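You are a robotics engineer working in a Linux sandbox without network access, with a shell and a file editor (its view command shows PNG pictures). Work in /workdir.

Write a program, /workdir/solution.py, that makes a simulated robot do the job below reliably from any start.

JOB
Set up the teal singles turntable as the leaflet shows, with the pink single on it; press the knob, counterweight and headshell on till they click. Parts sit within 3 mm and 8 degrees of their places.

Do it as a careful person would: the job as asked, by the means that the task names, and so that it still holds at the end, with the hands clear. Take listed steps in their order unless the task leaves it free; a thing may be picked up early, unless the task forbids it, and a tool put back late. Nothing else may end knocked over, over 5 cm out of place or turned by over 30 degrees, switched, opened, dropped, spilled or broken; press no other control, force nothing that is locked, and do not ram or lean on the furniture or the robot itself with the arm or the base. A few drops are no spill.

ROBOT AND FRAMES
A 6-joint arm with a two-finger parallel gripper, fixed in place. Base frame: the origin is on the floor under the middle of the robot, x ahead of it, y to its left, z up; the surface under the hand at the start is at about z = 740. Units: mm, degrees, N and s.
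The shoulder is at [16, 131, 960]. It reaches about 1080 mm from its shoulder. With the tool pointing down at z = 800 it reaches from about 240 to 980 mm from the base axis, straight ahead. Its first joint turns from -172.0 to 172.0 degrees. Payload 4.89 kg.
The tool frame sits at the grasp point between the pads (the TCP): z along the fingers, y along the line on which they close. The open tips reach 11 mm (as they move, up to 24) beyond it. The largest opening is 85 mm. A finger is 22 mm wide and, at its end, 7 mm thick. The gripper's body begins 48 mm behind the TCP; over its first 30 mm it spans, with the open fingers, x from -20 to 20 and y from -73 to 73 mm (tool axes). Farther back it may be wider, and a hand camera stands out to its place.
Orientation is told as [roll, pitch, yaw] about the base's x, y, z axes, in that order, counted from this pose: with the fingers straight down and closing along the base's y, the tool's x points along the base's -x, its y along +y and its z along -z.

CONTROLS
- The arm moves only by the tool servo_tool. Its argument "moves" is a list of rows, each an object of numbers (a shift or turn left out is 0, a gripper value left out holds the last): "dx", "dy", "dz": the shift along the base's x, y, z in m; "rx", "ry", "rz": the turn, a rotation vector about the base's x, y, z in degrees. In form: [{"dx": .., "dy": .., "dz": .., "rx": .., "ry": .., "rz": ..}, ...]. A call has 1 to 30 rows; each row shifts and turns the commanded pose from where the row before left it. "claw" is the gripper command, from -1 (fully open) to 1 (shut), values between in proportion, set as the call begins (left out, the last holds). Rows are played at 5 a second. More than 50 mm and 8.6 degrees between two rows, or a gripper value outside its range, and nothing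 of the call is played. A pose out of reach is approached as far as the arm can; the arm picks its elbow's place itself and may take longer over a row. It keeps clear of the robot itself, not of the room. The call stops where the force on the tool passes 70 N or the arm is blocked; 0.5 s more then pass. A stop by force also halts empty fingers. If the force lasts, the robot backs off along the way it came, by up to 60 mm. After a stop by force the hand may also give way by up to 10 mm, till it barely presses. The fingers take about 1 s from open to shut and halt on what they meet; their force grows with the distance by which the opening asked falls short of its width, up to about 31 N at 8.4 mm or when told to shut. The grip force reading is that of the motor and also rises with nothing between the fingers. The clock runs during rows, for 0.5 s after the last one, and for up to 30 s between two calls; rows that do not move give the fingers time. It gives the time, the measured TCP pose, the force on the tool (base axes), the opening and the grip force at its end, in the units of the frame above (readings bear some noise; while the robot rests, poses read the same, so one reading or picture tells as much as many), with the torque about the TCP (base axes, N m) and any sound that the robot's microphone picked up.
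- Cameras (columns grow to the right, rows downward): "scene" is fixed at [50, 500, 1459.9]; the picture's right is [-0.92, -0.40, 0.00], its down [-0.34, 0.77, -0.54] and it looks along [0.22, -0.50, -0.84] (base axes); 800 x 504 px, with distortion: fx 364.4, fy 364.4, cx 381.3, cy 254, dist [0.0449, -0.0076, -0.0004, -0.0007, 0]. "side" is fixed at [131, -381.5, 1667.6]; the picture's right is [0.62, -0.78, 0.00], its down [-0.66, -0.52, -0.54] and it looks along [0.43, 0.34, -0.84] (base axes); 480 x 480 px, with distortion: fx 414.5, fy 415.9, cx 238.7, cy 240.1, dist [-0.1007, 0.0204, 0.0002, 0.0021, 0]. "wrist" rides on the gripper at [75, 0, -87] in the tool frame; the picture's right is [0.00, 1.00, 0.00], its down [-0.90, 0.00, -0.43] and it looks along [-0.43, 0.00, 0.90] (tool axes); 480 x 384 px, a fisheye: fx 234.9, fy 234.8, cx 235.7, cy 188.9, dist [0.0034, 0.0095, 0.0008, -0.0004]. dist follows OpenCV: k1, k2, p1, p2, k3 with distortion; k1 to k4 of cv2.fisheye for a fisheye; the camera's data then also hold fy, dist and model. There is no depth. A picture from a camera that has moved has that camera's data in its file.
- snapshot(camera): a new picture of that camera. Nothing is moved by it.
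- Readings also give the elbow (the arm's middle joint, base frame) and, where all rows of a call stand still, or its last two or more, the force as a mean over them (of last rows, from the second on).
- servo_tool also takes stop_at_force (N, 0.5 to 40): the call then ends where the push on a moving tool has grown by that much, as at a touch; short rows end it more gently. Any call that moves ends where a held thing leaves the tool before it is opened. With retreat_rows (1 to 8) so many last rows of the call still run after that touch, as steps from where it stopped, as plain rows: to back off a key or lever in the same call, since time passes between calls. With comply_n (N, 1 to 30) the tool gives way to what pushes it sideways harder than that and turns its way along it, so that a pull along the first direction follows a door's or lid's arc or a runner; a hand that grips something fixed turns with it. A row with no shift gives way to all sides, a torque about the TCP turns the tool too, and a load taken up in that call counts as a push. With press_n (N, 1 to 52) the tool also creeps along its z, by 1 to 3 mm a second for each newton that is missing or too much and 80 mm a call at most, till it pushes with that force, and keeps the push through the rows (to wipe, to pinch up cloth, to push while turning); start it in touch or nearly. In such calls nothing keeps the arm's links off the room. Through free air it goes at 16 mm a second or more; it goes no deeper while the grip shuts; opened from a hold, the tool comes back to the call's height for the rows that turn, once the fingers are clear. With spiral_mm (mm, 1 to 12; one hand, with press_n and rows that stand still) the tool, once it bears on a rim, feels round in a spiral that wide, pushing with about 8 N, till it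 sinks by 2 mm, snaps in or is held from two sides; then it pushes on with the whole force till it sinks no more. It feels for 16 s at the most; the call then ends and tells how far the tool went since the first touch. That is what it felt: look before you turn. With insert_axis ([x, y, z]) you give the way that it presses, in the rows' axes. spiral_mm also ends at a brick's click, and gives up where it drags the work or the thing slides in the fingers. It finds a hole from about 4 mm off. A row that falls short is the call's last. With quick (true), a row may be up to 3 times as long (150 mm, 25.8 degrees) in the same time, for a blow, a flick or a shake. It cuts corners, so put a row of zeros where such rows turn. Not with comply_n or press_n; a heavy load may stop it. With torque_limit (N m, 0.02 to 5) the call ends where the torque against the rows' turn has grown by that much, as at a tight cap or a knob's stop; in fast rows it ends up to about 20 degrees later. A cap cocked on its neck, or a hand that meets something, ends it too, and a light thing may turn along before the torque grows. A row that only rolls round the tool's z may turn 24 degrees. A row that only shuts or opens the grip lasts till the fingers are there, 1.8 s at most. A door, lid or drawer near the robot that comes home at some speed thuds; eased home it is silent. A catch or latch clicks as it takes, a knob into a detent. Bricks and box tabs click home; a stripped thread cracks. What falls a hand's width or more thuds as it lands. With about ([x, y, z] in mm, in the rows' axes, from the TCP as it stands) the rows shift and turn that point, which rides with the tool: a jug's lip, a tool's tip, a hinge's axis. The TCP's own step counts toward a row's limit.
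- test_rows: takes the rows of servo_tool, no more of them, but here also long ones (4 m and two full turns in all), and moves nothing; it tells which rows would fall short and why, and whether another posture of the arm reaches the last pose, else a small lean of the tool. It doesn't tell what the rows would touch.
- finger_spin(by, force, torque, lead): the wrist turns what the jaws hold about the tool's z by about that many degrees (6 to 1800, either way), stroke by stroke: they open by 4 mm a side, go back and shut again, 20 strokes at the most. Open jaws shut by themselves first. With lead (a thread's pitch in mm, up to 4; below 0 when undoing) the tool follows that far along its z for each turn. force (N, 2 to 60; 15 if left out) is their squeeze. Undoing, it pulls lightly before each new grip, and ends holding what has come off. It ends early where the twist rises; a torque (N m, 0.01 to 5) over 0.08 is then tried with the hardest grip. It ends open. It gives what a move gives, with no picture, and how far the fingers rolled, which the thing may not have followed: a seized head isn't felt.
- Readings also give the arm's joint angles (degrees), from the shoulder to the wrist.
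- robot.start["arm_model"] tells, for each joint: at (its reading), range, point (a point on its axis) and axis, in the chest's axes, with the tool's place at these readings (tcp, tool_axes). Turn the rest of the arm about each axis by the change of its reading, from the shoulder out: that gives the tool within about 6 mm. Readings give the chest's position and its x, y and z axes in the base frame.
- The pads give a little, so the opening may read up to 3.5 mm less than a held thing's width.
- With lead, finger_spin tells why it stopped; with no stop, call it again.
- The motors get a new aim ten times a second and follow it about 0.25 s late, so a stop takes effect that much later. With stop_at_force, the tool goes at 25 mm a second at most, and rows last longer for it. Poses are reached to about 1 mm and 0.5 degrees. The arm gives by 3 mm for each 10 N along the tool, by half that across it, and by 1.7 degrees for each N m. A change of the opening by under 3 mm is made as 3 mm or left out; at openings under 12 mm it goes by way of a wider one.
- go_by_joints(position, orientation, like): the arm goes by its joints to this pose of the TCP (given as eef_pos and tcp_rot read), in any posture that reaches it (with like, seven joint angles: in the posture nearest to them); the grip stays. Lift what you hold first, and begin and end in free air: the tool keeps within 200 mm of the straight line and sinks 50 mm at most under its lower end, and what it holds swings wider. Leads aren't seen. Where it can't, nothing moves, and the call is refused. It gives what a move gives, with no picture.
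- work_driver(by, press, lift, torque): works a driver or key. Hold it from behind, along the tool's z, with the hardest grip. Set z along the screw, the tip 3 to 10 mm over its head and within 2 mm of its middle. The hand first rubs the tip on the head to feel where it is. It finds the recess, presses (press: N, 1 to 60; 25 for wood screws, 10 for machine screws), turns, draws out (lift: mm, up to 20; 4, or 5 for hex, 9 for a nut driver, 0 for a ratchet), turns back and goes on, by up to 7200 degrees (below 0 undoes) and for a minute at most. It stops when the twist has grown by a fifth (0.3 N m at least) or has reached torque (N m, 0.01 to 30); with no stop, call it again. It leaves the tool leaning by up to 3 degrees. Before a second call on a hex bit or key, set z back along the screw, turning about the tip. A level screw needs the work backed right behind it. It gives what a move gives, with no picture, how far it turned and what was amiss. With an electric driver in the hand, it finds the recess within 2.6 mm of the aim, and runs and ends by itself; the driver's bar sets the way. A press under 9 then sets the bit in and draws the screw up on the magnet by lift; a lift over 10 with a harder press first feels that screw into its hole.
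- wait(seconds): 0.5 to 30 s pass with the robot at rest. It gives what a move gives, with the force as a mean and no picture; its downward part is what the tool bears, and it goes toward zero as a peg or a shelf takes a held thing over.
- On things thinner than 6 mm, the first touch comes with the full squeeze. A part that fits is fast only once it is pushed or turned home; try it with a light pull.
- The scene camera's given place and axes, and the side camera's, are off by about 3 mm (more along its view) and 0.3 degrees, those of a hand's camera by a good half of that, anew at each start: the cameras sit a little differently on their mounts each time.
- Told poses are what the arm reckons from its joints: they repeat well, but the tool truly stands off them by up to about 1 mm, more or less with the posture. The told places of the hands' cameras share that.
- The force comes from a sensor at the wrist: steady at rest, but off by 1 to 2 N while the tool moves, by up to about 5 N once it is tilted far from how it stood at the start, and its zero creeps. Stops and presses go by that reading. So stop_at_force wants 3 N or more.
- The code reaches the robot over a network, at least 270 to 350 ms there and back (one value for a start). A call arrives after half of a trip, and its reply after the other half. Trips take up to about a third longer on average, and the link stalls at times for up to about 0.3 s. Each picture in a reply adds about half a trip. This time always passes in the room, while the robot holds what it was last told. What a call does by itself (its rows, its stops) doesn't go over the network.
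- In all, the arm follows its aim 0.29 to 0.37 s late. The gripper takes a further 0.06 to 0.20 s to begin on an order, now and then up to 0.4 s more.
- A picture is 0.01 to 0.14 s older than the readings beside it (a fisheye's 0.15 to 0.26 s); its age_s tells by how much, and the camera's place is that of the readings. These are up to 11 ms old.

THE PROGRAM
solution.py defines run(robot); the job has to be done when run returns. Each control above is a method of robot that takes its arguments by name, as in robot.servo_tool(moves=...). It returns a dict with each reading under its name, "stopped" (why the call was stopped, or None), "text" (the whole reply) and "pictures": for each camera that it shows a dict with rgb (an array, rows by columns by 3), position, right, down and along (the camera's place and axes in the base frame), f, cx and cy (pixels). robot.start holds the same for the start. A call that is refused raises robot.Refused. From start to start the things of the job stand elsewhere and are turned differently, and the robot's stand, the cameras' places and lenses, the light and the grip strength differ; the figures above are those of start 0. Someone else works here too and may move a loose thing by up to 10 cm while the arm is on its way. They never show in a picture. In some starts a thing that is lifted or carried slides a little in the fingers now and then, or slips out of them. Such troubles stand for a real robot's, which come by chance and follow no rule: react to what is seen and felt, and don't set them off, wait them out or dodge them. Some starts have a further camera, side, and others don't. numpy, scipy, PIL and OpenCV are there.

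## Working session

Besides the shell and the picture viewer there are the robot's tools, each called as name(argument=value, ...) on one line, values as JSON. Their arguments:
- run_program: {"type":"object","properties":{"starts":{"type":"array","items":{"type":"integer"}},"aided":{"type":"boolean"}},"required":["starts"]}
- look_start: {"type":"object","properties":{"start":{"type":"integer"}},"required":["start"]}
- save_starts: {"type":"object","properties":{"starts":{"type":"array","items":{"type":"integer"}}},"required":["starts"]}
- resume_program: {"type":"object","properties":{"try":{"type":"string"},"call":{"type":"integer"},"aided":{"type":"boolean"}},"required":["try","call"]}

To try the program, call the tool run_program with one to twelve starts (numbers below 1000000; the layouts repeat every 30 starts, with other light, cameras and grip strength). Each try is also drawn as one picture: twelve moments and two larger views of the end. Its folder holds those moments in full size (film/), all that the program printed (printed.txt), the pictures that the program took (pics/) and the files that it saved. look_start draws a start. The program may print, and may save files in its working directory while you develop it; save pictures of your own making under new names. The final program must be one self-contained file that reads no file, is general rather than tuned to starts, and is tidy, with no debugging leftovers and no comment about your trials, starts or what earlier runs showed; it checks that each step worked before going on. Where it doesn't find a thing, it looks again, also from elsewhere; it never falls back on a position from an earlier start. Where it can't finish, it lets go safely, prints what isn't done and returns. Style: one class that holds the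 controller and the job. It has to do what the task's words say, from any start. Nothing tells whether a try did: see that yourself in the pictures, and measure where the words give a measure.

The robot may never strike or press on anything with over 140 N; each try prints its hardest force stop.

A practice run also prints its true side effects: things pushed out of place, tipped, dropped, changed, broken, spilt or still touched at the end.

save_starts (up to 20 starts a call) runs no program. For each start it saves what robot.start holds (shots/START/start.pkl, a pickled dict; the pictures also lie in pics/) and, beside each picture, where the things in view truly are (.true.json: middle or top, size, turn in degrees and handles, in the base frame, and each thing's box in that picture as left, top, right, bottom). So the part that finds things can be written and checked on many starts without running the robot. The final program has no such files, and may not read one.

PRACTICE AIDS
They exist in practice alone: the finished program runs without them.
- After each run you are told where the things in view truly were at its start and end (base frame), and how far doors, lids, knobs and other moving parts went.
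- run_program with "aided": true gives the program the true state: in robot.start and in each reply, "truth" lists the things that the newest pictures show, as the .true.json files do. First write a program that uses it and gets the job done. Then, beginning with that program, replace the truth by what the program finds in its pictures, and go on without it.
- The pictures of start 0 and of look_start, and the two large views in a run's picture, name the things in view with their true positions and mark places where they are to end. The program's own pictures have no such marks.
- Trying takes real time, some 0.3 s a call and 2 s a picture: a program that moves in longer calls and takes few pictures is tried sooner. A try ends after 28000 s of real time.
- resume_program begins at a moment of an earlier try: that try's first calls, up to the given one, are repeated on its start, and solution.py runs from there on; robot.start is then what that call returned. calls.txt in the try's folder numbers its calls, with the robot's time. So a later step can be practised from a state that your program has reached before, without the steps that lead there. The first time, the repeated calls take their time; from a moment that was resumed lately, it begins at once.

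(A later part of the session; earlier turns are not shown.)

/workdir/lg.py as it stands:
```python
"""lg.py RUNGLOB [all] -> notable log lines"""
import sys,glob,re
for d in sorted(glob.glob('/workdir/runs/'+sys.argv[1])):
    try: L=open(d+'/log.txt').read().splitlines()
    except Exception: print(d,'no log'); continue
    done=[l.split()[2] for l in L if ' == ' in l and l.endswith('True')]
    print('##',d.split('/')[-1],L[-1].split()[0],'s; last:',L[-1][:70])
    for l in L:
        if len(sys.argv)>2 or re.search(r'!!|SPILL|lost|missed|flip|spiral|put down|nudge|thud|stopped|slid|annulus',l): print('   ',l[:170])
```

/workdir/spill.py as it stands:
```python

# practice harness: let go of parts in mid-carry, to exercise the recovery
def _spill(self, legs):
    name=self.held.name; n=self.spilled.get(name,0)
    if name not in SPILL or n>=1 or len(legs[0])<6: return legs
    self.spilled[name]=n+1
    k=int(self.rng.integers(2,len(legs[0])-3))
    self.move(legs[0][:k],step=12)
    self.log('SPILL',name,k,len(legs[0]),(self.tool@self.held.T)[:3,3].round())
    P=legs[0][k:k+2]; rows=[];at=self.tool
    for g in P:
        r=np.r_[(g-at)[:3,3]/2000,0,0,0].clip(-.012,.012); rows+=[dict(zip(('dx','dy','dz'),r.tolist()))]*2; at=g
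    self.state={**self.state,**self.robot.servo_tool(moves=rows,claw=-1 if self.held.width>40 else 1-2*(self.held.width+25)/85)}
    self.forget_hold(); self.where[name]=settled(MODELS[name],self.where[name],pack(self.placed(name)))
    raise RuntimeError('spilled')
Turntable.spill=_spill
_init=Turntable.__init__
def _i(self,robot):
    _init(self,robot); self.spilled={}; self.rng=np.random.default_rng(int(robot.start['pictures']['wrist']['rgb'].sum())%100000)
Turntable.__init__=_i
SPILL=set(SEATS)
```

run_program(starts=[236,237,238,239,240,241,242,243,244,245,246,247])

```text
start 236: the program ran to its end; ended at 1083 s after 467 calls; force stops 0; side effects: none; picture: runs/033_start236/film.png
truly, at the start (base frame, mm): singles turntable middle [767.0, -23.0, 794.0], turned -179.0 degrees; spindle hub middle [682.0, 354.0, 771.0], turned 20.0 degrees; drive wheel middle [611.0, 293.0, 755.0], turned 75.0 degrees; small platter middle [820.0, 235.0, 758.0], turned -82.0 degrees; centre adapter middle [611.0, 143.0, 756.0], turned 87.0 degrees; pink vinyl single middle [822.0, -350.0, 796.0], turned -90.0 degrees; short tonearm middle [710.0, -335.0, 762.0], turned -177.0 degrees; red headshell middle [630.0, -354.0, 758.0], turned -10.0 degrees; tonearm counterweight middle [632.0, -255.0, 763.0], turned 0.0 degrees; cream speed knob middle [578.0, -399.0, 753.0], turned -44.0 degrees
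truly, at the end (base frame, mm): singles turntable middle [767.0, -23.0, 794.0], turned -179.0 degrees; spindle hub middle [807.0, -22.0, 796.0], turned -37.0 degrees; drive wheel middle [808.0, -77.0, 795.0], turned -24.0 degrees; small platter middle [807.0, -23.0, 802.0], turned -179.0 degrees; centre adapter middle [807.0, -23.0, 816.0], turned 75.0 degrees; pink vinyl single middle [806.0, -23.0, 811.0], turned -60.0 degrees; short tonearm middle [673.0, -33.0, 822.0], turned -179.0 degrees; red headshell middle [671.0, 55.0, 829.0], turned -179.0 degrees; tonearm counterweight middle [674.0, -104.0, 833.0], turned 1.0 degrees; cream speed knob middle [707.0, 62.0, 798.0], turned -33.0 degrees; beige felt board middle [760.0, -50.0, 770.0], turned -90.0 degrees; turntable leaflet middle [1062.0, -89.0, 873.0], turned -89.0 degrees

start 237: the program ran to its end; ended at 727 s after 323 calls; force stops 0; side effects: none; picture: runs/033_start237/film.png
truly, at the start (base frame, mm): singles turntable middle [703.0, 45.0, 794.0], turned 151.0 degrees; spindle hub middle [625.0, 405.0, 782.0], turned -90.0 degrees; drive wheel middle [550.0, 435.0, 755.0], turned 24.0 degrees; small platter middle [770.0, 335.0, 758.0], turned -82.0 degrees; centre adapter middle [528.0, 274.0, 753.0], turned 99.0 degrees; pink vinyl single middle [772.0, -250.0, 796.0], turned -90.0 degrees; short tonearm middle [647.0, -209.0, 762.0], turned 176.0 degrees; red headshell middle [580.0, -254.0, 758.0], turned -10.0 degrees; tonearm counterweight middle [582.0, -155.0, 763.0], turned 0.0 degrees; cream speed knob middle [518.0, -269.0, 748.0], turned 39.0 degrees; beige felt board middle [710.0, 50.0, 770.0], turned -90.0 degrees
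truly, at the end (base frame, mm): singles turntable middle [703.0, 45.0, 794.0], turned 151.0 degrees; spindle hub middle [738.0, 26.0, 796.0], turned -127.0 degrees; drive wheel middle [711.0, -23.0, 795.0], turned 10.0 degrees; small platter middle [739.0, 26.0, 802.0], turned -29.0 degrees; centre adapter middle [738.0, 26.0, 816.0], turned 102.0 degrees; pink vinyl single middle [738.0, 26.0, 811.0], turned -70.0 degrees; short tonearm middle [616.0, 84.0, 822.0], turned 151.0 degrees; red headshell middle [659.0, 162.0, 829.0], turned 151.0 degrees; tonearm counterweight middle [582.0, 22.0, 833.0], turned -29.0 degrees; cream speed knob middle [694.0, 149.0, 798.0], turned 55.0 degrees; beige felt board middle [710.0, 50.0, 770.0], turned -90.0 degrees; turntable leaflet middle [1003.0, 61.0, 873.0], turned -88.0 degrees

start 238: the program ran to its end; ended at 735 s after 321 calls; force stops 0; side effects: none; picture: runs/033_start238/film.png
truly, at the start (base frame, mm): singles turntable middle [886.0, 43.0, 794.0], turned 84.0 degrees; spindle hub middle [809.0, 473.0, 768.0], turned 93.0 degrees; drive wheel middle [717.0, 358.0, 755.0], turned 173.0 degrees; small platter middle [913.0, 328.0, 758.0], turned -82.0 degrees; centre adapter middle [687.0, 89.0, 756.0], turned 33.0 degrees; pink vinyl single middle [910.0, -257.0, 796.0], turned -90.0 degrees; short tonearm middle [610.0, -378.0, 752.0], turned -69.0 degrees; red headshell middle [718.0, -259.0, 758.0], turned -10.0 degrees; tonearm counterweight middle [721.0, -161.0, 763.0], turned 0.0 degrees; cream speed knob middle [742.0, -392.0, 748.0], turned 159.0 degrees
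truly, at the end (base frame, mm): singles turntable middle [886.0, 43.0, 794.0], turned 84.0 degrees; spindle hub middle [882.0, 3.0, 796.0], turned 57.0 degrees; drive wheel middle [827.0, 9.0, 795.0], turned 136.0 degrees; small platter middle [882.0, 3.0, 802.0], turned -96.0 degrees; centre adapter middle [882.0, 3.0, 816.0], turned 13.0 degrees; pink vinyl single middle [881.0, 3.0, 811.0], turned -101.0 degrees; short tonearm middle [888.0, 138.0, 822.0], turned 84.0 degrees; red headshell middle [975.0, 128.0, 829.0], turned 84.0 degrees; tonearm counterweight middle [817.0, 146.0, 833.0], turned -96.0 degrees; cream speed knob middle [977.0, 92.0, 798.0], turned -103.0 degrees; beige felt board middle [851.0, 43.0, 770.0], turned -90.0 degrees; turntable leaflet middle [1164.0, 71.0, 873.0], turned -91.0 degrees

start 239: the program ran to its end; ended at 726 s after 326 calls; force stops 0; side effects: none; picture: runs/033_start239/film.png
truly, at the start (base frame, mm): singles turntable middle [685.0, -50.0, 794.0], turned -90.0 degrees; spindle hub middle [632.0, 367.0, 778.0], turned -11.0 degrees; drive wheel middle [558.0, 224.0, 755.0], turned 179.0 degrees; small platter middle [768.0, 234.0, 758.0], turned -82.0 degrees; centre adapter middle [578.0, 147.0, 756.0], turned -150.0 degrees; pink vinyl single middle [765.0, -351.0, 796.0], turned -90.0 degrees; short tonearm middle [635.0, -337.0, 770.0], turned 0.0 degrees; red headshell middle [572.0, -353.0, 758.0], turned -10.0 degrees; tonearm counterweight middle [575.0, -254.0, 763.0], turned 0.0 degrees; cream speed knob middle [517.0, -360.0, 751.0], turned 90.0 degrees; beige felt board middle [705.0, -50.0, 770.0], turned -90.0 degrees
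truly, at the end (base frame, mm): singles turntable middle [685.0, -50.0, 794.0], turned -90.0 degrees; spindle hub middle [686.0, -10.0, 796.0], turned -41.0 degrees; drive wheel middle [741.0, -11.0, 795.0], turned 152.0 degrees; small platter middle [686.0, -10.0, 802.0], turned -91.0 degrees; centre adapter middle [685.0, -10.0, 816.0], turned -165.0 degrees; pink vinyl single middle [686.0, -10.0, 811.0], turned -101.0 degrees; short tonearm middle [692.0, -145.0, 822.0], turned -91.0 degrees; red headshell middle [604.0, -144.0, 829.0], turned -91.0 degrees; tonearm counterweight middle [763.0, -146.0, 833.0], turned 91.0 degrees; cream speed knob middle [599.0, -107.0, 798.0], turned -55.0 degrees; beige felt board middle [705.0, -50.0, 770.0], turned -90.0 degrees; turntable leaflet middle [1016.0, 40.0, 873.0], turned -90.0 degrees

start 240: the program ran to its end; ended at 903 s after 381 calls; force stops 0; side effects: none; picture: runs/033_start240/film.png
truly, at the start (base frame, mm): singles turntable middle [718.0, 38.0, 794.0], turned -5.0 degrees; spindle hub middle [625.0, 405.0, 782.0], turned -90.0 degrees; drive wheel middle [618.0, 463.0, 755.0], turned -141.0 degrees; small platter middle [770.0, 335.0, 758.0], turned -82.0 degrees; centre adapter middle [572.0, 212.0, 756.0], turned -32.0 degrees; pink vinyl single middle [772.0, -250.0, 796.0], turned -90.0 degrees; short tonearm middle [609.0, -393.0, 752.0], turned 99.0 degrees; red headshell middle [580.0, -254.0, 758.0], turned -10.0 degrees; tonearm counterweight middle [582.0, -155.0, 763.0], turned 0.0 degrees; cream speed knob middle [511.0, -304.0, 748.0], turned -46.0 degrees; beige felt board middle [710.0, 50.0, 770.0], turned -90.0 degrees
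truly, at the end (base frame, mm): singles turntable middle [718.0, 38.0, 794.0], turned -5.0 degrees; spindle hub middle [678.0, 42.0, 796.0], turned -113.0 degrees; drive wheel middle [682.0, 96.0, 795.0], turned -133.0 degrees; small platter middle [678.0, 42.0, 802.0], turned -5.0 degrees; centre adapter middle [678.0, 42.0, 816.0], turned -23.0 degrees; pink vinyl single middle [678.0, 41.0, 811.0], turned -60.0 degrees; short tonearm middle [813.0, 38.0, 822.0], turned -5.0 degrees; red headshell middle [806.0, -50.0, 829.0], turned -5.0 degrees; tonearm counterweight middle [819.0, 109.0, 833.0], turned 175.0 degrees; cream speed knob middle [769.0, -52.0, 798.0], turned -30.0 degrees; beige felt board middle [710.0, 50.0, 770.0], turned -90.0 degrees; turntable leaflet middle [1006.0, 26.0, 873.0], turned -93.0 degrees

start 241: the program ran to its end; ended at 789 s after 316 calls; force stops 0; side effects: none; picture: runs/033_start241/film.png
truly, at the start (base frame, mm): singles turntable middle [753.0, 47.0, 794.0], turned 177.0 degrees; spindle hub middle [697.0, 545.0, 763.0], turned -15.0 degrees; drive wheel middle [560.0, 342.0, 745.0], turned -80.0 degrees; small platter middle [820.0, 385.0, 758.0], turned -82.0 degrees; centre adapter middle [586.0, 208.0, 755.0], turned 58.0 degrees; pink vinyl single middle [822.0, -200.0, 796.0], turned -90.0 degrees; short tonearm middle [678.0, -154.0, 762.0], turned -177.0 degrees; red headshell middle [630.0, -204.0, 758.0], turned -10.0 degrees; tonearm counterweight middle [632.0, -105.0, 763.0], turned 0.0 degrees; cream speed knob middle [692.0, -281.0, 758.0], turned 41.0 degrees
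truly, at the end (base frame, mm): singles turntable middle [753.0, 47.0, 794.0], turned 177.0 degrees; spindle hub middle [793.0, 45.0, 796.0], turned -79.0 degrees; drive wheel middle [790.0, -10.0, 795.0], turned -38.0 degrees; small platter middle [793.0, 45.0, 802.0], turned -3.0 degrees; centre adapter middle [793.0, 44.0, 816.0], turned 51.0 degrees; pink vinyl single middle [793.0, 45.0, 811.0], turned -70.0 degrees; short tonearm middle [657.0, 44.0, 822.0], turned 178.0 degrees; red headshell middle [661.0, 132.0, 829.0], turned 178.0 degrees; tonearm counterweight middle [655.0, -27.0, 833.0], turned -2.0 degrees; cream speed knob middle [699.0, 136.0, 798.0], turned 79.0 degrees; beige felt board middle [760.0, 100.0, 770.0], turned -90.0 degrees; turntable leaflet middle [1059.0, 118.0, 873.0], turned -89.0 degrees

start 242: the program ran to its end; ended at 831 s after 376 calls; force stops 0; side effects: none; picture: runs/033_start242/film.png
truly, at the start (base frame, mm): singles turntable middle [840.0, 50.0, 794.0], turned -90.0 degrees; spindle hub middle [775.0, 405.0, 782.0], turned -90.0 degrees; drive wheel middle [719.0, 322.0, 755.0], turned -175.0 degrees; small platter middle [920.0, 335.0, 758.0], turned -82.0 degrees; centre adapter middle [747.0, 246.0, 756.0], turned -112.0 degrees; pink vinyl single middle [922.0, -250.0, 796.0], turned -90.0 degrees; short tonearm middle [730.0, -393.0, 759.0], turned 15.0 degrees; red headshell middle [730.0, -254.0, 758.0], turned -10.0 degrees; tonearm counterweight middle [732.0, -155.0, 763.0], turned 0.0 degrees; cream speed knob middle [677.0, -185.0, 748.0], turned 140.0 degrees; beige felt board middle [860.0, 50.0, 770.0], turned -90.0 degrees
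truly, at the end (base frame, mm): singles turntable middle [840.0, 50.0, 794.0], turned -90.0 degrees; spindle hub middle [840.0, 90.0, 796.0], turned -119.0 degrees; drive wheel middle [895.0, 90.0, 795.0], turned 156.0 degrees; small platter middle [840.0, 90.0, 802.0], turned -90.0 degrees; centre adapter middle [840.0, 90.0, 816.0], turned -127.0 degrees; pink vinyl single middle [840.0, 90.0, 811.0], turned -89.0 degrees; short tonearm middle [848.0, -45.0, 822.0], turned -90.0 degrees; red headshell middle [759.0, -46.0, 829.0], turned -90.0 degrees; tonearm counterweight middle [919.0, -45.0, 833.0], turned 91.0 degrees; cream speed knob middle [754.0, -8.0, 798.0], turned 140.0 degrees; beige felt board middle [860.0, 50.0, 770.0], turned -90.0 degrees; turntable leaflet middle [1161.0, 49.0, 873.0], turned -89.0 degrees

start 243: the program ran to its end; ended at 888 s after 382 calls; force stops 0; side effects: none; picture: runs/033_start243/film.png
truly, at the start (base frame, mm): singles turntable middle [738.0, -84.0, 794.0], turned 91.0 degrees; spindle hub middle [675.0, 305.0, 782.0], turned -90.0 degrees; drive wheel middle [570.0, 214.0, 745.0], turned -174.0 degrees; small platter middle [820.0, 235.0, 758.0], turned -82.0 degrees; centre adapter middle [646.0, 180.0, 756.0], turned -179.0 degrees; pink vinyl single middle [822.0, -350.0, 796.0], turned -90.0 degrees; short tonearm middle [692.0, -337.0, 770.0], turned 0.0 degrees; red headshell middle [630.0, -354.0, 758.0], turned -10.0 degrees; tonearm counterweight middle [632.0, -255.0, 763.0], turned 0.0 degrees; cream speed knob middle [566.0, -322.0, 748.0], turned 94.0 degrees
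truly, at the end (base frame, mm): singles turntable middle [738.0, -84.0, 794.0], turned 91.0 degrees; spindle hub middle [739.0, -124.0, 796.0], turned -119.0 degrees; drive wheel middle [684.0, -124.0, 795.0], turned 175.0 degrees; small platter middle [739.0, -124.0, 802.0], turned -90.0 degrees; centre adapter middle [738.0, -124.0, 816.0], turned 151.0 degrees; pink vinyl single middle [739.0, -124.0, 811.0], turned -80.0 degrees; short tonearm middle [730.0, 11.0, 822.0], turned 90.0 degrees; red headshell middle [818.0, 11.0, 829.0], turned 90.0 degrees; tonearm counterweight middle [658.0, 11.0, 833.0], turned -89.0 degrees; cream speed knob middle [823.0, -25.0, 798.0], turned 116.0 degrees; beige felt board middle [760.0, -50.0, 770.0], turned -90.0 degrees; turntable leaflet middle [1053.0, -47.0, 873.0], turned -88.0 degrees

start 244: the program ran to its end; ended at 760 s after 322 calls; force stops 0; side effects: none; picture: runs/033_start244/film.png
truly, at the start (base frame, mm): singles turntable middle [773.0, 78.0, 794.0], turned 95.0 degrees; spindle hub middle [671.0, 451.0, 778.0], turned -149.0 degrees; drive wheel middle [665.0, 330.0, 755.0], turned -90.0 degrees; small platter middle [820.0, 335.0, 758.0], turned -82.0 degrees; centre adapter middle [597.0, 280.0, 756.0], turned -32.0 degrees; pink vinyl single middle [822.0, -250.0, 796.0], turned -90.0 degrees; short tonearm middle [692.0, -237.0, 770.0], turned 0.0 degrees; red headshell middle [630.0, -254.0, 758.0], turned -10.0 degrees; tonearm counterweight middle [632.0, -155.0, 763.0], turned 0.0 degrees; cream speed knob middle [684.0, -352.0, 758.0], turned -16.0 degrees
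truly, at the end (base frame, mm): singles turntable middle [773.0, 78.0, 794.0], turned 95.0 degrees; spindle hub middle [777.0, 39.0, 796.0], turned -172.0 degrees; drive wheel middle [722.0, 33.0, 795.0], turned -116.0 degrees; small platter middle [777.0, 39.0, 802.0], turned -84.0 degrees; centre adapter middle [777.0, 38.0, 816.0], turned -71.0 degrees; pink vinyl single middle [777.0, 39.0, 811.0], turned -70.0 degrees; short tonearm middle [757.0, 172.0, 822.0], turned 95.0 degrees; red headshell middle [844.0, 180.0, 829.0], turned 95.0 degrees; tonearm counterweight middle [685.0, 166.0, 833.0], turned -82.0 degrees; cream speed knob middle [853.0, 144.0, 798.0], turned 4.0 degrees; beige felt board middle [760.0, 50.0, 770.0], turned -90.0 degrees; turntable leaflet middle [1056.0, 65.0, 873.0], turned -92.0 degrees

start 245: the program ran to its end; ended at 795 s after 340 calls; force stops 0; side effects: none; picture: runs/033_start245/film.png
truly, at the start (base frame, mm): singles turntable middle [742.0, 24.0, 794.0], turned -98.0 degrees; spindle hub middle [622.0, 495.0, 763.0], turned 4.0 degrees; drive wheel middle [544.0, 414.0, 755.0], turned -34.0 degrees; small platter middle [770.0, 335.0, 758.0], turned -82.0 degrees; centre adapter middle [529.0, 66.0, 753.0], turned -43.0 degrees; pink vinyl single middle [772.0, -250.0, 796.0], turned -90.0 degrees; short tonearm middle [652.0, -300.0, 762.0], turned 156.0 degrees; red headshell middle [580.0, -254.0, 758.0], turned -10.0 degrees; tonearm counterweight middle [582.0, -155.0, 763.0], turned 0.0 degrees; cream speed knob middle [515.0, -184.0, 748.0], turned -120.0 degrees
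truly, at the end (base frame, mm): singles turntable middle [742.0, 24.0, 794.0], turned -98.0 degrees; spindle hub middle [748.0, 64.0, 796.0], turned -67.0 degrees; drive wheel middle [802.0, 56.0, 795.0], turned -72.0 degrees; small platter middle [748.0, 64.0, 802.0], turned -98.0 degrees; centre adapter middle [747.0, 64.0, 816.0], turned -34.0 degrees; pink vinyl single middle [747.0, 64.0, 811.0], turned -83.0 degrees; short tonearm middle [737.0, -71.0, 822.0], turned -98.0 degrees; red headshell middle [649.0, -59.0, 829.0], turned -98.0 degrees; tonearm counterweight middle [807.0, -81.0, 833.0], turned 82.0 degrees; cream speed knob middle [649.0, -21.0, 798.0], turned -114.0 degrees; beige felt board middle [710.0, 50.0, 770.0], turned -90.0 degrees; turntable leaflet middle [1012.0, -50.0, 873.0], turned -89.0 degrees; brown felt board middle [770.0, -120.0, 504.0], turned -90.0 degrees

start 246: the program ran to its end; ended at 751 s after 333 calls; force stops 0; side effects: none; picture: runs/033_start246/film.png
truly, at the start (base frame, mm): singles turntable middle [740.0, 52.0, 794.0], turned -90.0 degrees; spindle hub middle [684.0, 452.0, 771.0], turned -78.0 degrees; drive wheel middle [613.0, 431.0, 755.0], turned 47.0 degrees; small platter middle [819.0, 338.0, 758.0], turned -82.0 degrees; centre adapter middle [617.0, 244.0, 756.0], turned 36.0 degrees; pink vinyl single middle [823.0, -247.0, 796.0], turned -90.0 degrees; short tonearm middle [676.0, -201.0, 771.0], turned 5.0 degrees; red headshell middle [630.0, -252.0, 758.0], turned -10.0 degrees; tonearm counterweight middle [632.0, -153.0, 763.0], turned 0.0 degrees; cream speed knob middle [659.0, -360.0, 758.0], turned -55.0 degrees
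truly, at the end (base frame, mm): singles turntable middle [740.0, 52.0, 794.0], turned -90.0 degrees; spindle hub middle [740.0, 92.0, 796.0], turned -148.0 degrees; drive wheel middle [795.0, 92.0, 795.0], turned 16.0 degrees; small platter middle [740.0, 93.0, 802.0], turned -90.0 degrees; centre adapter middle [740.0, 92.0, 816.0], turned 6.0 degrees; pink vinyl single middle [740.0, 92.0, 811.0], turned -69.0 degrees; short tonearm middle [748.0, -43.0, 822.0], turned -89.0 degrees; red headshell middle [660.0, -43.0, 829.0], turned -89.0 degrees; tonearm counterweight middle [819.0, -42.0, 833.0], turned 91.0 degrees; cream speed knob middle [654.0, -6.0, 798.0], turned -21.0 degrees; beige felt board middle [760.0, 52.0, 770.0], turned -90.0 degrees; turntable leaflet middle [1053.0, -15.0, 873.0], turned -91.0 degrees

start 247: the program ran to its end; ended at 1009 s after 436 calls; force stops 0; side effects: none; picture: runs/033_start247/film.png
truly, at the start (base frame, mm): singles turntable middle [824.0, -26.0, 794.0], turned 175.0 degrees; spindle hub middle [748.0, 428.0, 768.0], turned 133.0 degrees; drive wheel middle [664.0, 300.0, 755.0], turned 10.0 degrees; small platter middle [870.0, 285.0, 758.0], turned -82.0 degrees; centre adapter middle [626.0, 54.0, 752.0], turned 138.0 degrees; pink vinyl single middle [872.0, -300.0, 796.0], turned -90.0 degrees; short tonearm middle [742.0, -287.0, 770.0], turned 0.0 degrees; red headshell middle [680.0, -304.0, 758.0], turned -10.0 degrees; tonearm counterweight middle [682.0, -205.0, 763.0], turned 0.0 degrees; cream speed knob middle [721.0, -456.0, 748.0], turned -96.0 degrees; beige felt board middle [810.0, 0.0, 770.0], turned -90.0 degrees
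truly, at the end (base frame, mm): singles turntable middle [824.0, -26.0, 794.0], turned 175.0 degrees; spindle hub middle [864.0, -29.0, 796.0], turned 98.0 degrees; drive wheel middle [859.0, -84.0, 795.0], turned -90.0 degrees; small platter middle [864.0, -29.0, 802.0], turned -5.0 degrees; centre adapter middle [864.0, -29.0, 816.0], turned 135.0 degrees; pink vinyl single middle [864.0, -29.0, 811.0], turned -92.0 degrees; short tonearm middle [728.0, -25.0, 822.0], turned 176.0 degrees; red headshell middle [735.0, 63.0, 829.0], turned 176.0 degrees; tonearm counterweight middle [723.0, -96.0, 833.0], turned 175.0 degrees; cream speed knob middle [774.0, 65.0, 798.0], turned -28.0 degrees; beige felt board middle [810.0, 0.0, 770.0], turned -90.0 degrees; turntable leaflet middle [1107.0, -9.0, 873.0], turned -88.0 degrees
```

```bash
cd /workdir && python build.py final; python lg.py '033*' | grep -v "it sank\|spiral\|nudge" | sed 's/; last.*//'; cat runs/033*/printed.txt
```

```text
1959 lines
## 033_start236 1076 s
    349   slid
    640   missed
    652   missed
    664   missed
    674   missed
    686   missed
    699   missed
    701 put down headshell [522. 198. 751.] [0. 0. 1.]
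    768   missed
    781   missed
    794   missed
    806   missed
    818   missed
    830   missed
    832 put down headshell [730. 190. 761.] [0. 0. 1.]
## 033_start237 720 s
## 033_start238 728 s
## 033_start239 719 s
## 033_start240 895 s
    631     stopped in row 8: the held thing left the tool; the commanded pose is now the measured one 0.0
    631 lost at [617. -82. 822.]
    631 !! the weight slipped out of the fingers
    721   slid
    721 put down weight [724. 276. 763.] [0.87 0.5  0.  ]
## 033_start241 782 s
## 033_start242 824 s
    96 !! the wheel is not between the fingers
## 033_start243 881 s
    171     stopped in row 4: the held thing left the tool; the commanded pose is now the measured one 0.0
    171 lost at [675. 304. 818.]
    171 !! the hub slipped out of the fingers
## 033_start244 753 s
## 033_start245 787 s
    516   slid
## 033_start246 744 s
## 033_start247 1002 s
    326 !! the knob has moved
    557     stopped in row 6: the held thing left the tool; the commanded pose is now the measured one 0.0
    557 lost at [ 736. -117.  817.]
    557 !! the tonearm slipped out of the fingers
    802     stopped in row 3: the held thing left the tool; the commanded pose is now the measured one 0.0
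    802 lost at [ 682. -205.  781.]
    802 !! the weight slipped out of the fingers
```

```bash
cd /workdir && ls && ls src && wc -l solution.py && awk '$1>600 && $1<900' runs/033_start236/log.txt | cut -c1-220 | head -150
```

```text
build.py
camlib.py
collect.py
crop.py
data.py
dev.py
ends.py
final_026.py
full.py
lg.py
lib0.py
meas.py
mont.py
pics
runs
rv.py
shots
solution.py
spill.py
src
src_old
src_v1
src_v2
src_v3
src_v4
src_v5
start0
t1.py
t10.py
t11.py
t12.py
t13.py
t14.py
t15.py
t16.py
t17.py
t18.py
t19.py
t2.py
t20.py
t21.py
t22.py
t23.py
t24.py
t25.py
t26.py
t27.py
t28.py
t3.py
t4.py
t5.py
t6.py
t7.py
t8.py
t9.py
tab.py
tones.pkl
up.py
v
x1.py
x2.py
x3.py
x4.py
x5.py
x6.py
a_geom.py
b_models.py
c_vision.py
d_plan.py
e_job.py
1959 solution.py
611   gap 16.1 for 15.8 force [0.7, 0.3, 0.2]
629   hold headshell p67 by [0.3 0.2 0.1] [0.  0.4 0. ] s0.39 t0.47 e0.28 sh1.00 
629   loose headshell p67 by [-0.9  0.2  2.6] [ 0.  -4.9 -0. ] s0.41 t0.47 e0.29 sh1.00 
629   confirm base p67 by [-0.2 -0.3 -0. ] [ 0. -0. -0.] e0.61 n439
629   refit tonearm p67 by [-0.3 -0.1  0. ] [ 0.  -0.  -0.1] t0.61 e0.29 sh0.33
638   short 6.4 off [-0.   6.4  0.4] [0.5, 0.9, 0.3]
638   short 6.4 off [-0.   6.4  0.4] [0.5, 0.9, 0.3]
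640   missed
644   hold headshell p68 by [-0.3  0.   0. ] [ 0.   0.2 -0.1] s0.37 t0.49 e0.28 sh1.00 
644   loose headshell p68 by [-1.5  0.   2.4] [ 0.  -5.4 -0.1] s0.40 t0.47 e0.28 sh1.00 
644   confirm base p68 by [0.1 0.1 0. ] [ 0. -0.  0.] e0.60 n416
644   refit tonearm p68 by [-0.3 -0.4  0. ] [ 0. -0. -0.] t0.59 e0.28 sh0.32
652   short 8.9 off [-0.3  8.9  0.7] [0.5, 1.4, 0.1]
652   missed
657   hold headshell p69 by [0.3 0.1 0.1] [ 0.1  0.2 -0. ] s0.37 t0.42 e0.30 sh1.00 
657   loose headshell p69 by [-0.   0.1 -0.1] [ 0.1  4.  -0. ] s0.42 t0.44 e0.32 sh1.00 
657   confirm base p69 by [-0.2 -0.1 -0.1] [0. 0. 0.] e0.62 n514
657   refit tonearm p69 by [ 0.1 -0.2  0. ] [0. 0. 0.] t0.61 e0.32 sh0.35
664   short 8.7 off [-0.4  8.7 -0.4] [0.5, 1.5, -0.1]
664   missed
669   hold headshell p70 by [0.2 0.  0.1] [ 0.   0.2 -0. ] s0.39 t0.41 e0.32 sh1.00 
669   loose headshell p70 by [ 1.1  0.  -1.9] [ 0.   5.2 -0. ] s0.41 t0.42 e0.33 sh1.00 
669   confirm base p70 by [ 0.1 -0.2 -0. ] [ 0.  0. -0.] e0.60 n519
669   refit tonearm p70 by [-0.3 -0.1  0. ] [ 0.  -0.  -0.2] t0.60 e0.29 sh0.34
674   short 8.7 off [-0.3  8.7  0.4] [0.9, 1.0, -0.1]
674   missed
679   hold headshell p71 by [-0.2 -0.2 -0.1] [ 0.  -0.  -0.1] s0.39 t0.41 e0.30 sh1.00 
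679   loose headshell p71 by [ 0.5 -0.2 -2.1] [ 0.   5.1 -0. ] s0.43 t0.44 e0.31 sh1.00 
679   confirm base p71 by [ 0.2  0.2 -0. ] [-0.   0.  -0.1] e0.61 n516
679   refit tonearm p71 by [0.1 0.1 0. ] [0.  0.  0.1] t0.54 e0.32 sh0.35
686   short 8.7 off [-0.5  8.7  0. ] [-0.1, 1.3, 0.3]
686   missed
691   hold headshell p72 by [ 0.1 -0.2  0. ] [ 0.   0.1 -0.1] s0.41 t0.44 e0.30 sh1.00 
691   loose headshell p72 by [-0.  -0.1 -0.4] [ 0.   3.2 -0.1] s0.42 t0.45 e0.30 sh1.00 
691   confirm base p72 by [ 0.2 -0.2 -0. ] [0. 0. 0.] e0.62 n515
691   refit tonearm p72 by [ 0.2 -0.   0. ] [0.  0.  0.1] t0.59 e0.30 sh0.35
699   short 9.0 off [-0.1  9.   0.5] [0.1, 1.4, 0.2]
699   missed
701 put down headshell [522. 198. 751.] [0. 0. 1.]
735   headshell p75 at [533.2 204.7 748.6] tilt 1 s2.3 t0.63 e0.48 1.0/0.49 1.0/0.58 1.0/0.45 
735 == headshell [ 145.9 -161.1  -81.8] False
735 plan headshell 0.4 w15.8 tilt 1
743   refit headshell p76 by [-0.4 -0.4 -0. ] [0. 0. 0.] t0.60 e0.42 sh1.00
753   gap 16.1 for 15.8 force [0.5, -0.1, 0.9]
760   hold headshell p77 by [0.1 0.3 0.1] [0.  0.2 0.1] s0.36 t0.45 e0.28 sh1.00 
760   loose headshell p77 by [-2.   0.3  3.1] [ 0.  -1.7  0.1] s0.39 t0.48 e0.30 sh1.00 
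760   confirm base p77 by [-0.2  0.2 -0. ] [-0.  0. -0.] e0.62 n440
760   refit tonearm p77 by [-0.1  0.   0. ] [ 0.   0.  -0.1] t0.56 e0.29 sh0.34
768   short 7.0 off [-0.4  7.   0.2] [0.6, 0.1, 0.6]
768   missed
773   hold headshell p78 by [-0.1  0.1  0. ] [ 0. -0. -0.] s0.38 t0.46 e0.29 sh1.00 
773   loose headshell p78 by [-1.2  0.1  2.2] [ 0.  -5.5 -0. ] s0.40 t0.46 e0.30 sh1.00 
773   confirm base p78 by [-0.3 -0.1 -0. ] [ 0. -0. -0.] e0.60 n415
773   refit tonearm p78 by [-0.1  0.   0. ] [ 0. -0.  0.] t0.60 e0.30 sh0.32
781   short 9.0 off [-0.3  9.   0.7] [0.6, 0.8, 0.9]
781   missed
786   hold headshell p79 by [ 0.  -0.   0.1] [ 0.   0.5 -0.1] s0.36 t0.45 e0.28 sh1.00 
786   loose headshell p79 by [ 1.2 -0.  -1.8] [ 0.   4.7 -0.1] s0.40 t0.45 e0.31 sh1.00 
786   confirm base p79 by [ 0.2 -0.2 -0. ] [-0.  0. -0.] e0.63 n522
786   refit tonearm p79 by [ 0.3  0.1 -0. ] [0.  0.  0.2] t0.58 e0.31 sh0.35
794   short 9.2 off [0.1 9.2 0.3] [0.3, 1.3, 0.4]
794   missed
798   hold headshell p80 by [-0.2 -0.  -0. ] [ 0.   0.1 -0. ] s0.39 t0.45 e0.30 sh1.00 
798   loose headshell p80 by [ 0.7 -0.  -2.1] [ 0.   4.2 -0.1] s0.41 t0.46 e0.31 sh1.00 
798   confirm base p80 by [-0.   0.2 -0. ] [0. 0. 0.] e0.62 n511
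798   refit tonearm p80 by [-0.1 -0.1  0. ] [ 0.   0.  -0.2] t0.58 e0.30 sh0.35
806   short 9.0 off [-0.4  9.  -0. ] [0.7, 0.7, 0.1]
806   missed
810   hold headshell p81 by [-0.1 -0.   0.1] [ 0.   0.6 -0. ] s0.37 t0.46 e0.29 sh1.00 
810   loose headshell p81 by [ 1.1  0.  -1.8] [ 0.  4. -0.] s0.40 t0.45 e0.31 sh1.00 
810   confirm base p81 by [ 0.1 -0.2 -0. ] [0. 0. 0.] e0.64 n511
810   refit tonearm p81 by [-0.1  0.   0. ] [ 0.   0.  -0.1] t0.60 e0.33 sh0.35
818   short 9.6 off [ 0.3  9.6 -0.2] [0.5, 1.2, 0.4]
818   missed
822   hold headshell p82 by [-0.2  0.   0. ] [ 0.   0.5 -0. ] s0.40 t0.47 e0.30 sh1.00 
822   loose headshell p82 by [ 1.1  0.  -2. ] [ 0.   3.7 -0. ] s0.42 t0.47 e0.32 sh1.00 
822   confirm base p82 by [-0.   0.2  0. ] [0. 0. 0.] e0.62 n510
822   refit tonearm p82 by [-0. -0.  0.] [ 0.  0. -0.] t0.58 e0.30 sh0.35
830   short 9.5 off [-0.6  9.5 -0.1] [0.8, 0.8, 0.3]
830   missed
832 put down headshell [730. 190. 761.] [0. 0. 1.]
869   headshell p85 at [743.  189.3 758.8] tilt 1 s2.2 t0.70 e0.43 1.0/0.44 1.0/0.48 1.0/0.47 
869 == headshell [ -61. -149.  -69.] False
869 plan headshell 0.4 w15.8 tilt 1
876   refit headshell p86 by [-0.2 -0.4 -0. ] [-0.   0.   0.1] t0.75 e0.43 sh1.00
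885   gap 16.1 for 15.8 force [0.5, -0.1, 0.9]
893   hold headshell p87 by [0.3 0.2 0.1] [ 0.   0.2 -0. ] s0.42 t0.50 e0.29 sh1.00 
893   loose headshell p87 by [-1.8  0.2  3. ] [ 0.  -1.5  0. ] s0.41 t0.48 e0.29 sh1.00 
893   confirm base p87 by [-0.1  0.1 -0. ] [ 0. -0.  0.] e0.61 n413
893   refit tonearm p87 by [ 0.1 -0.1  0. ] [0.  0.  0.1] t0.61 e0.30 sh0.32
```

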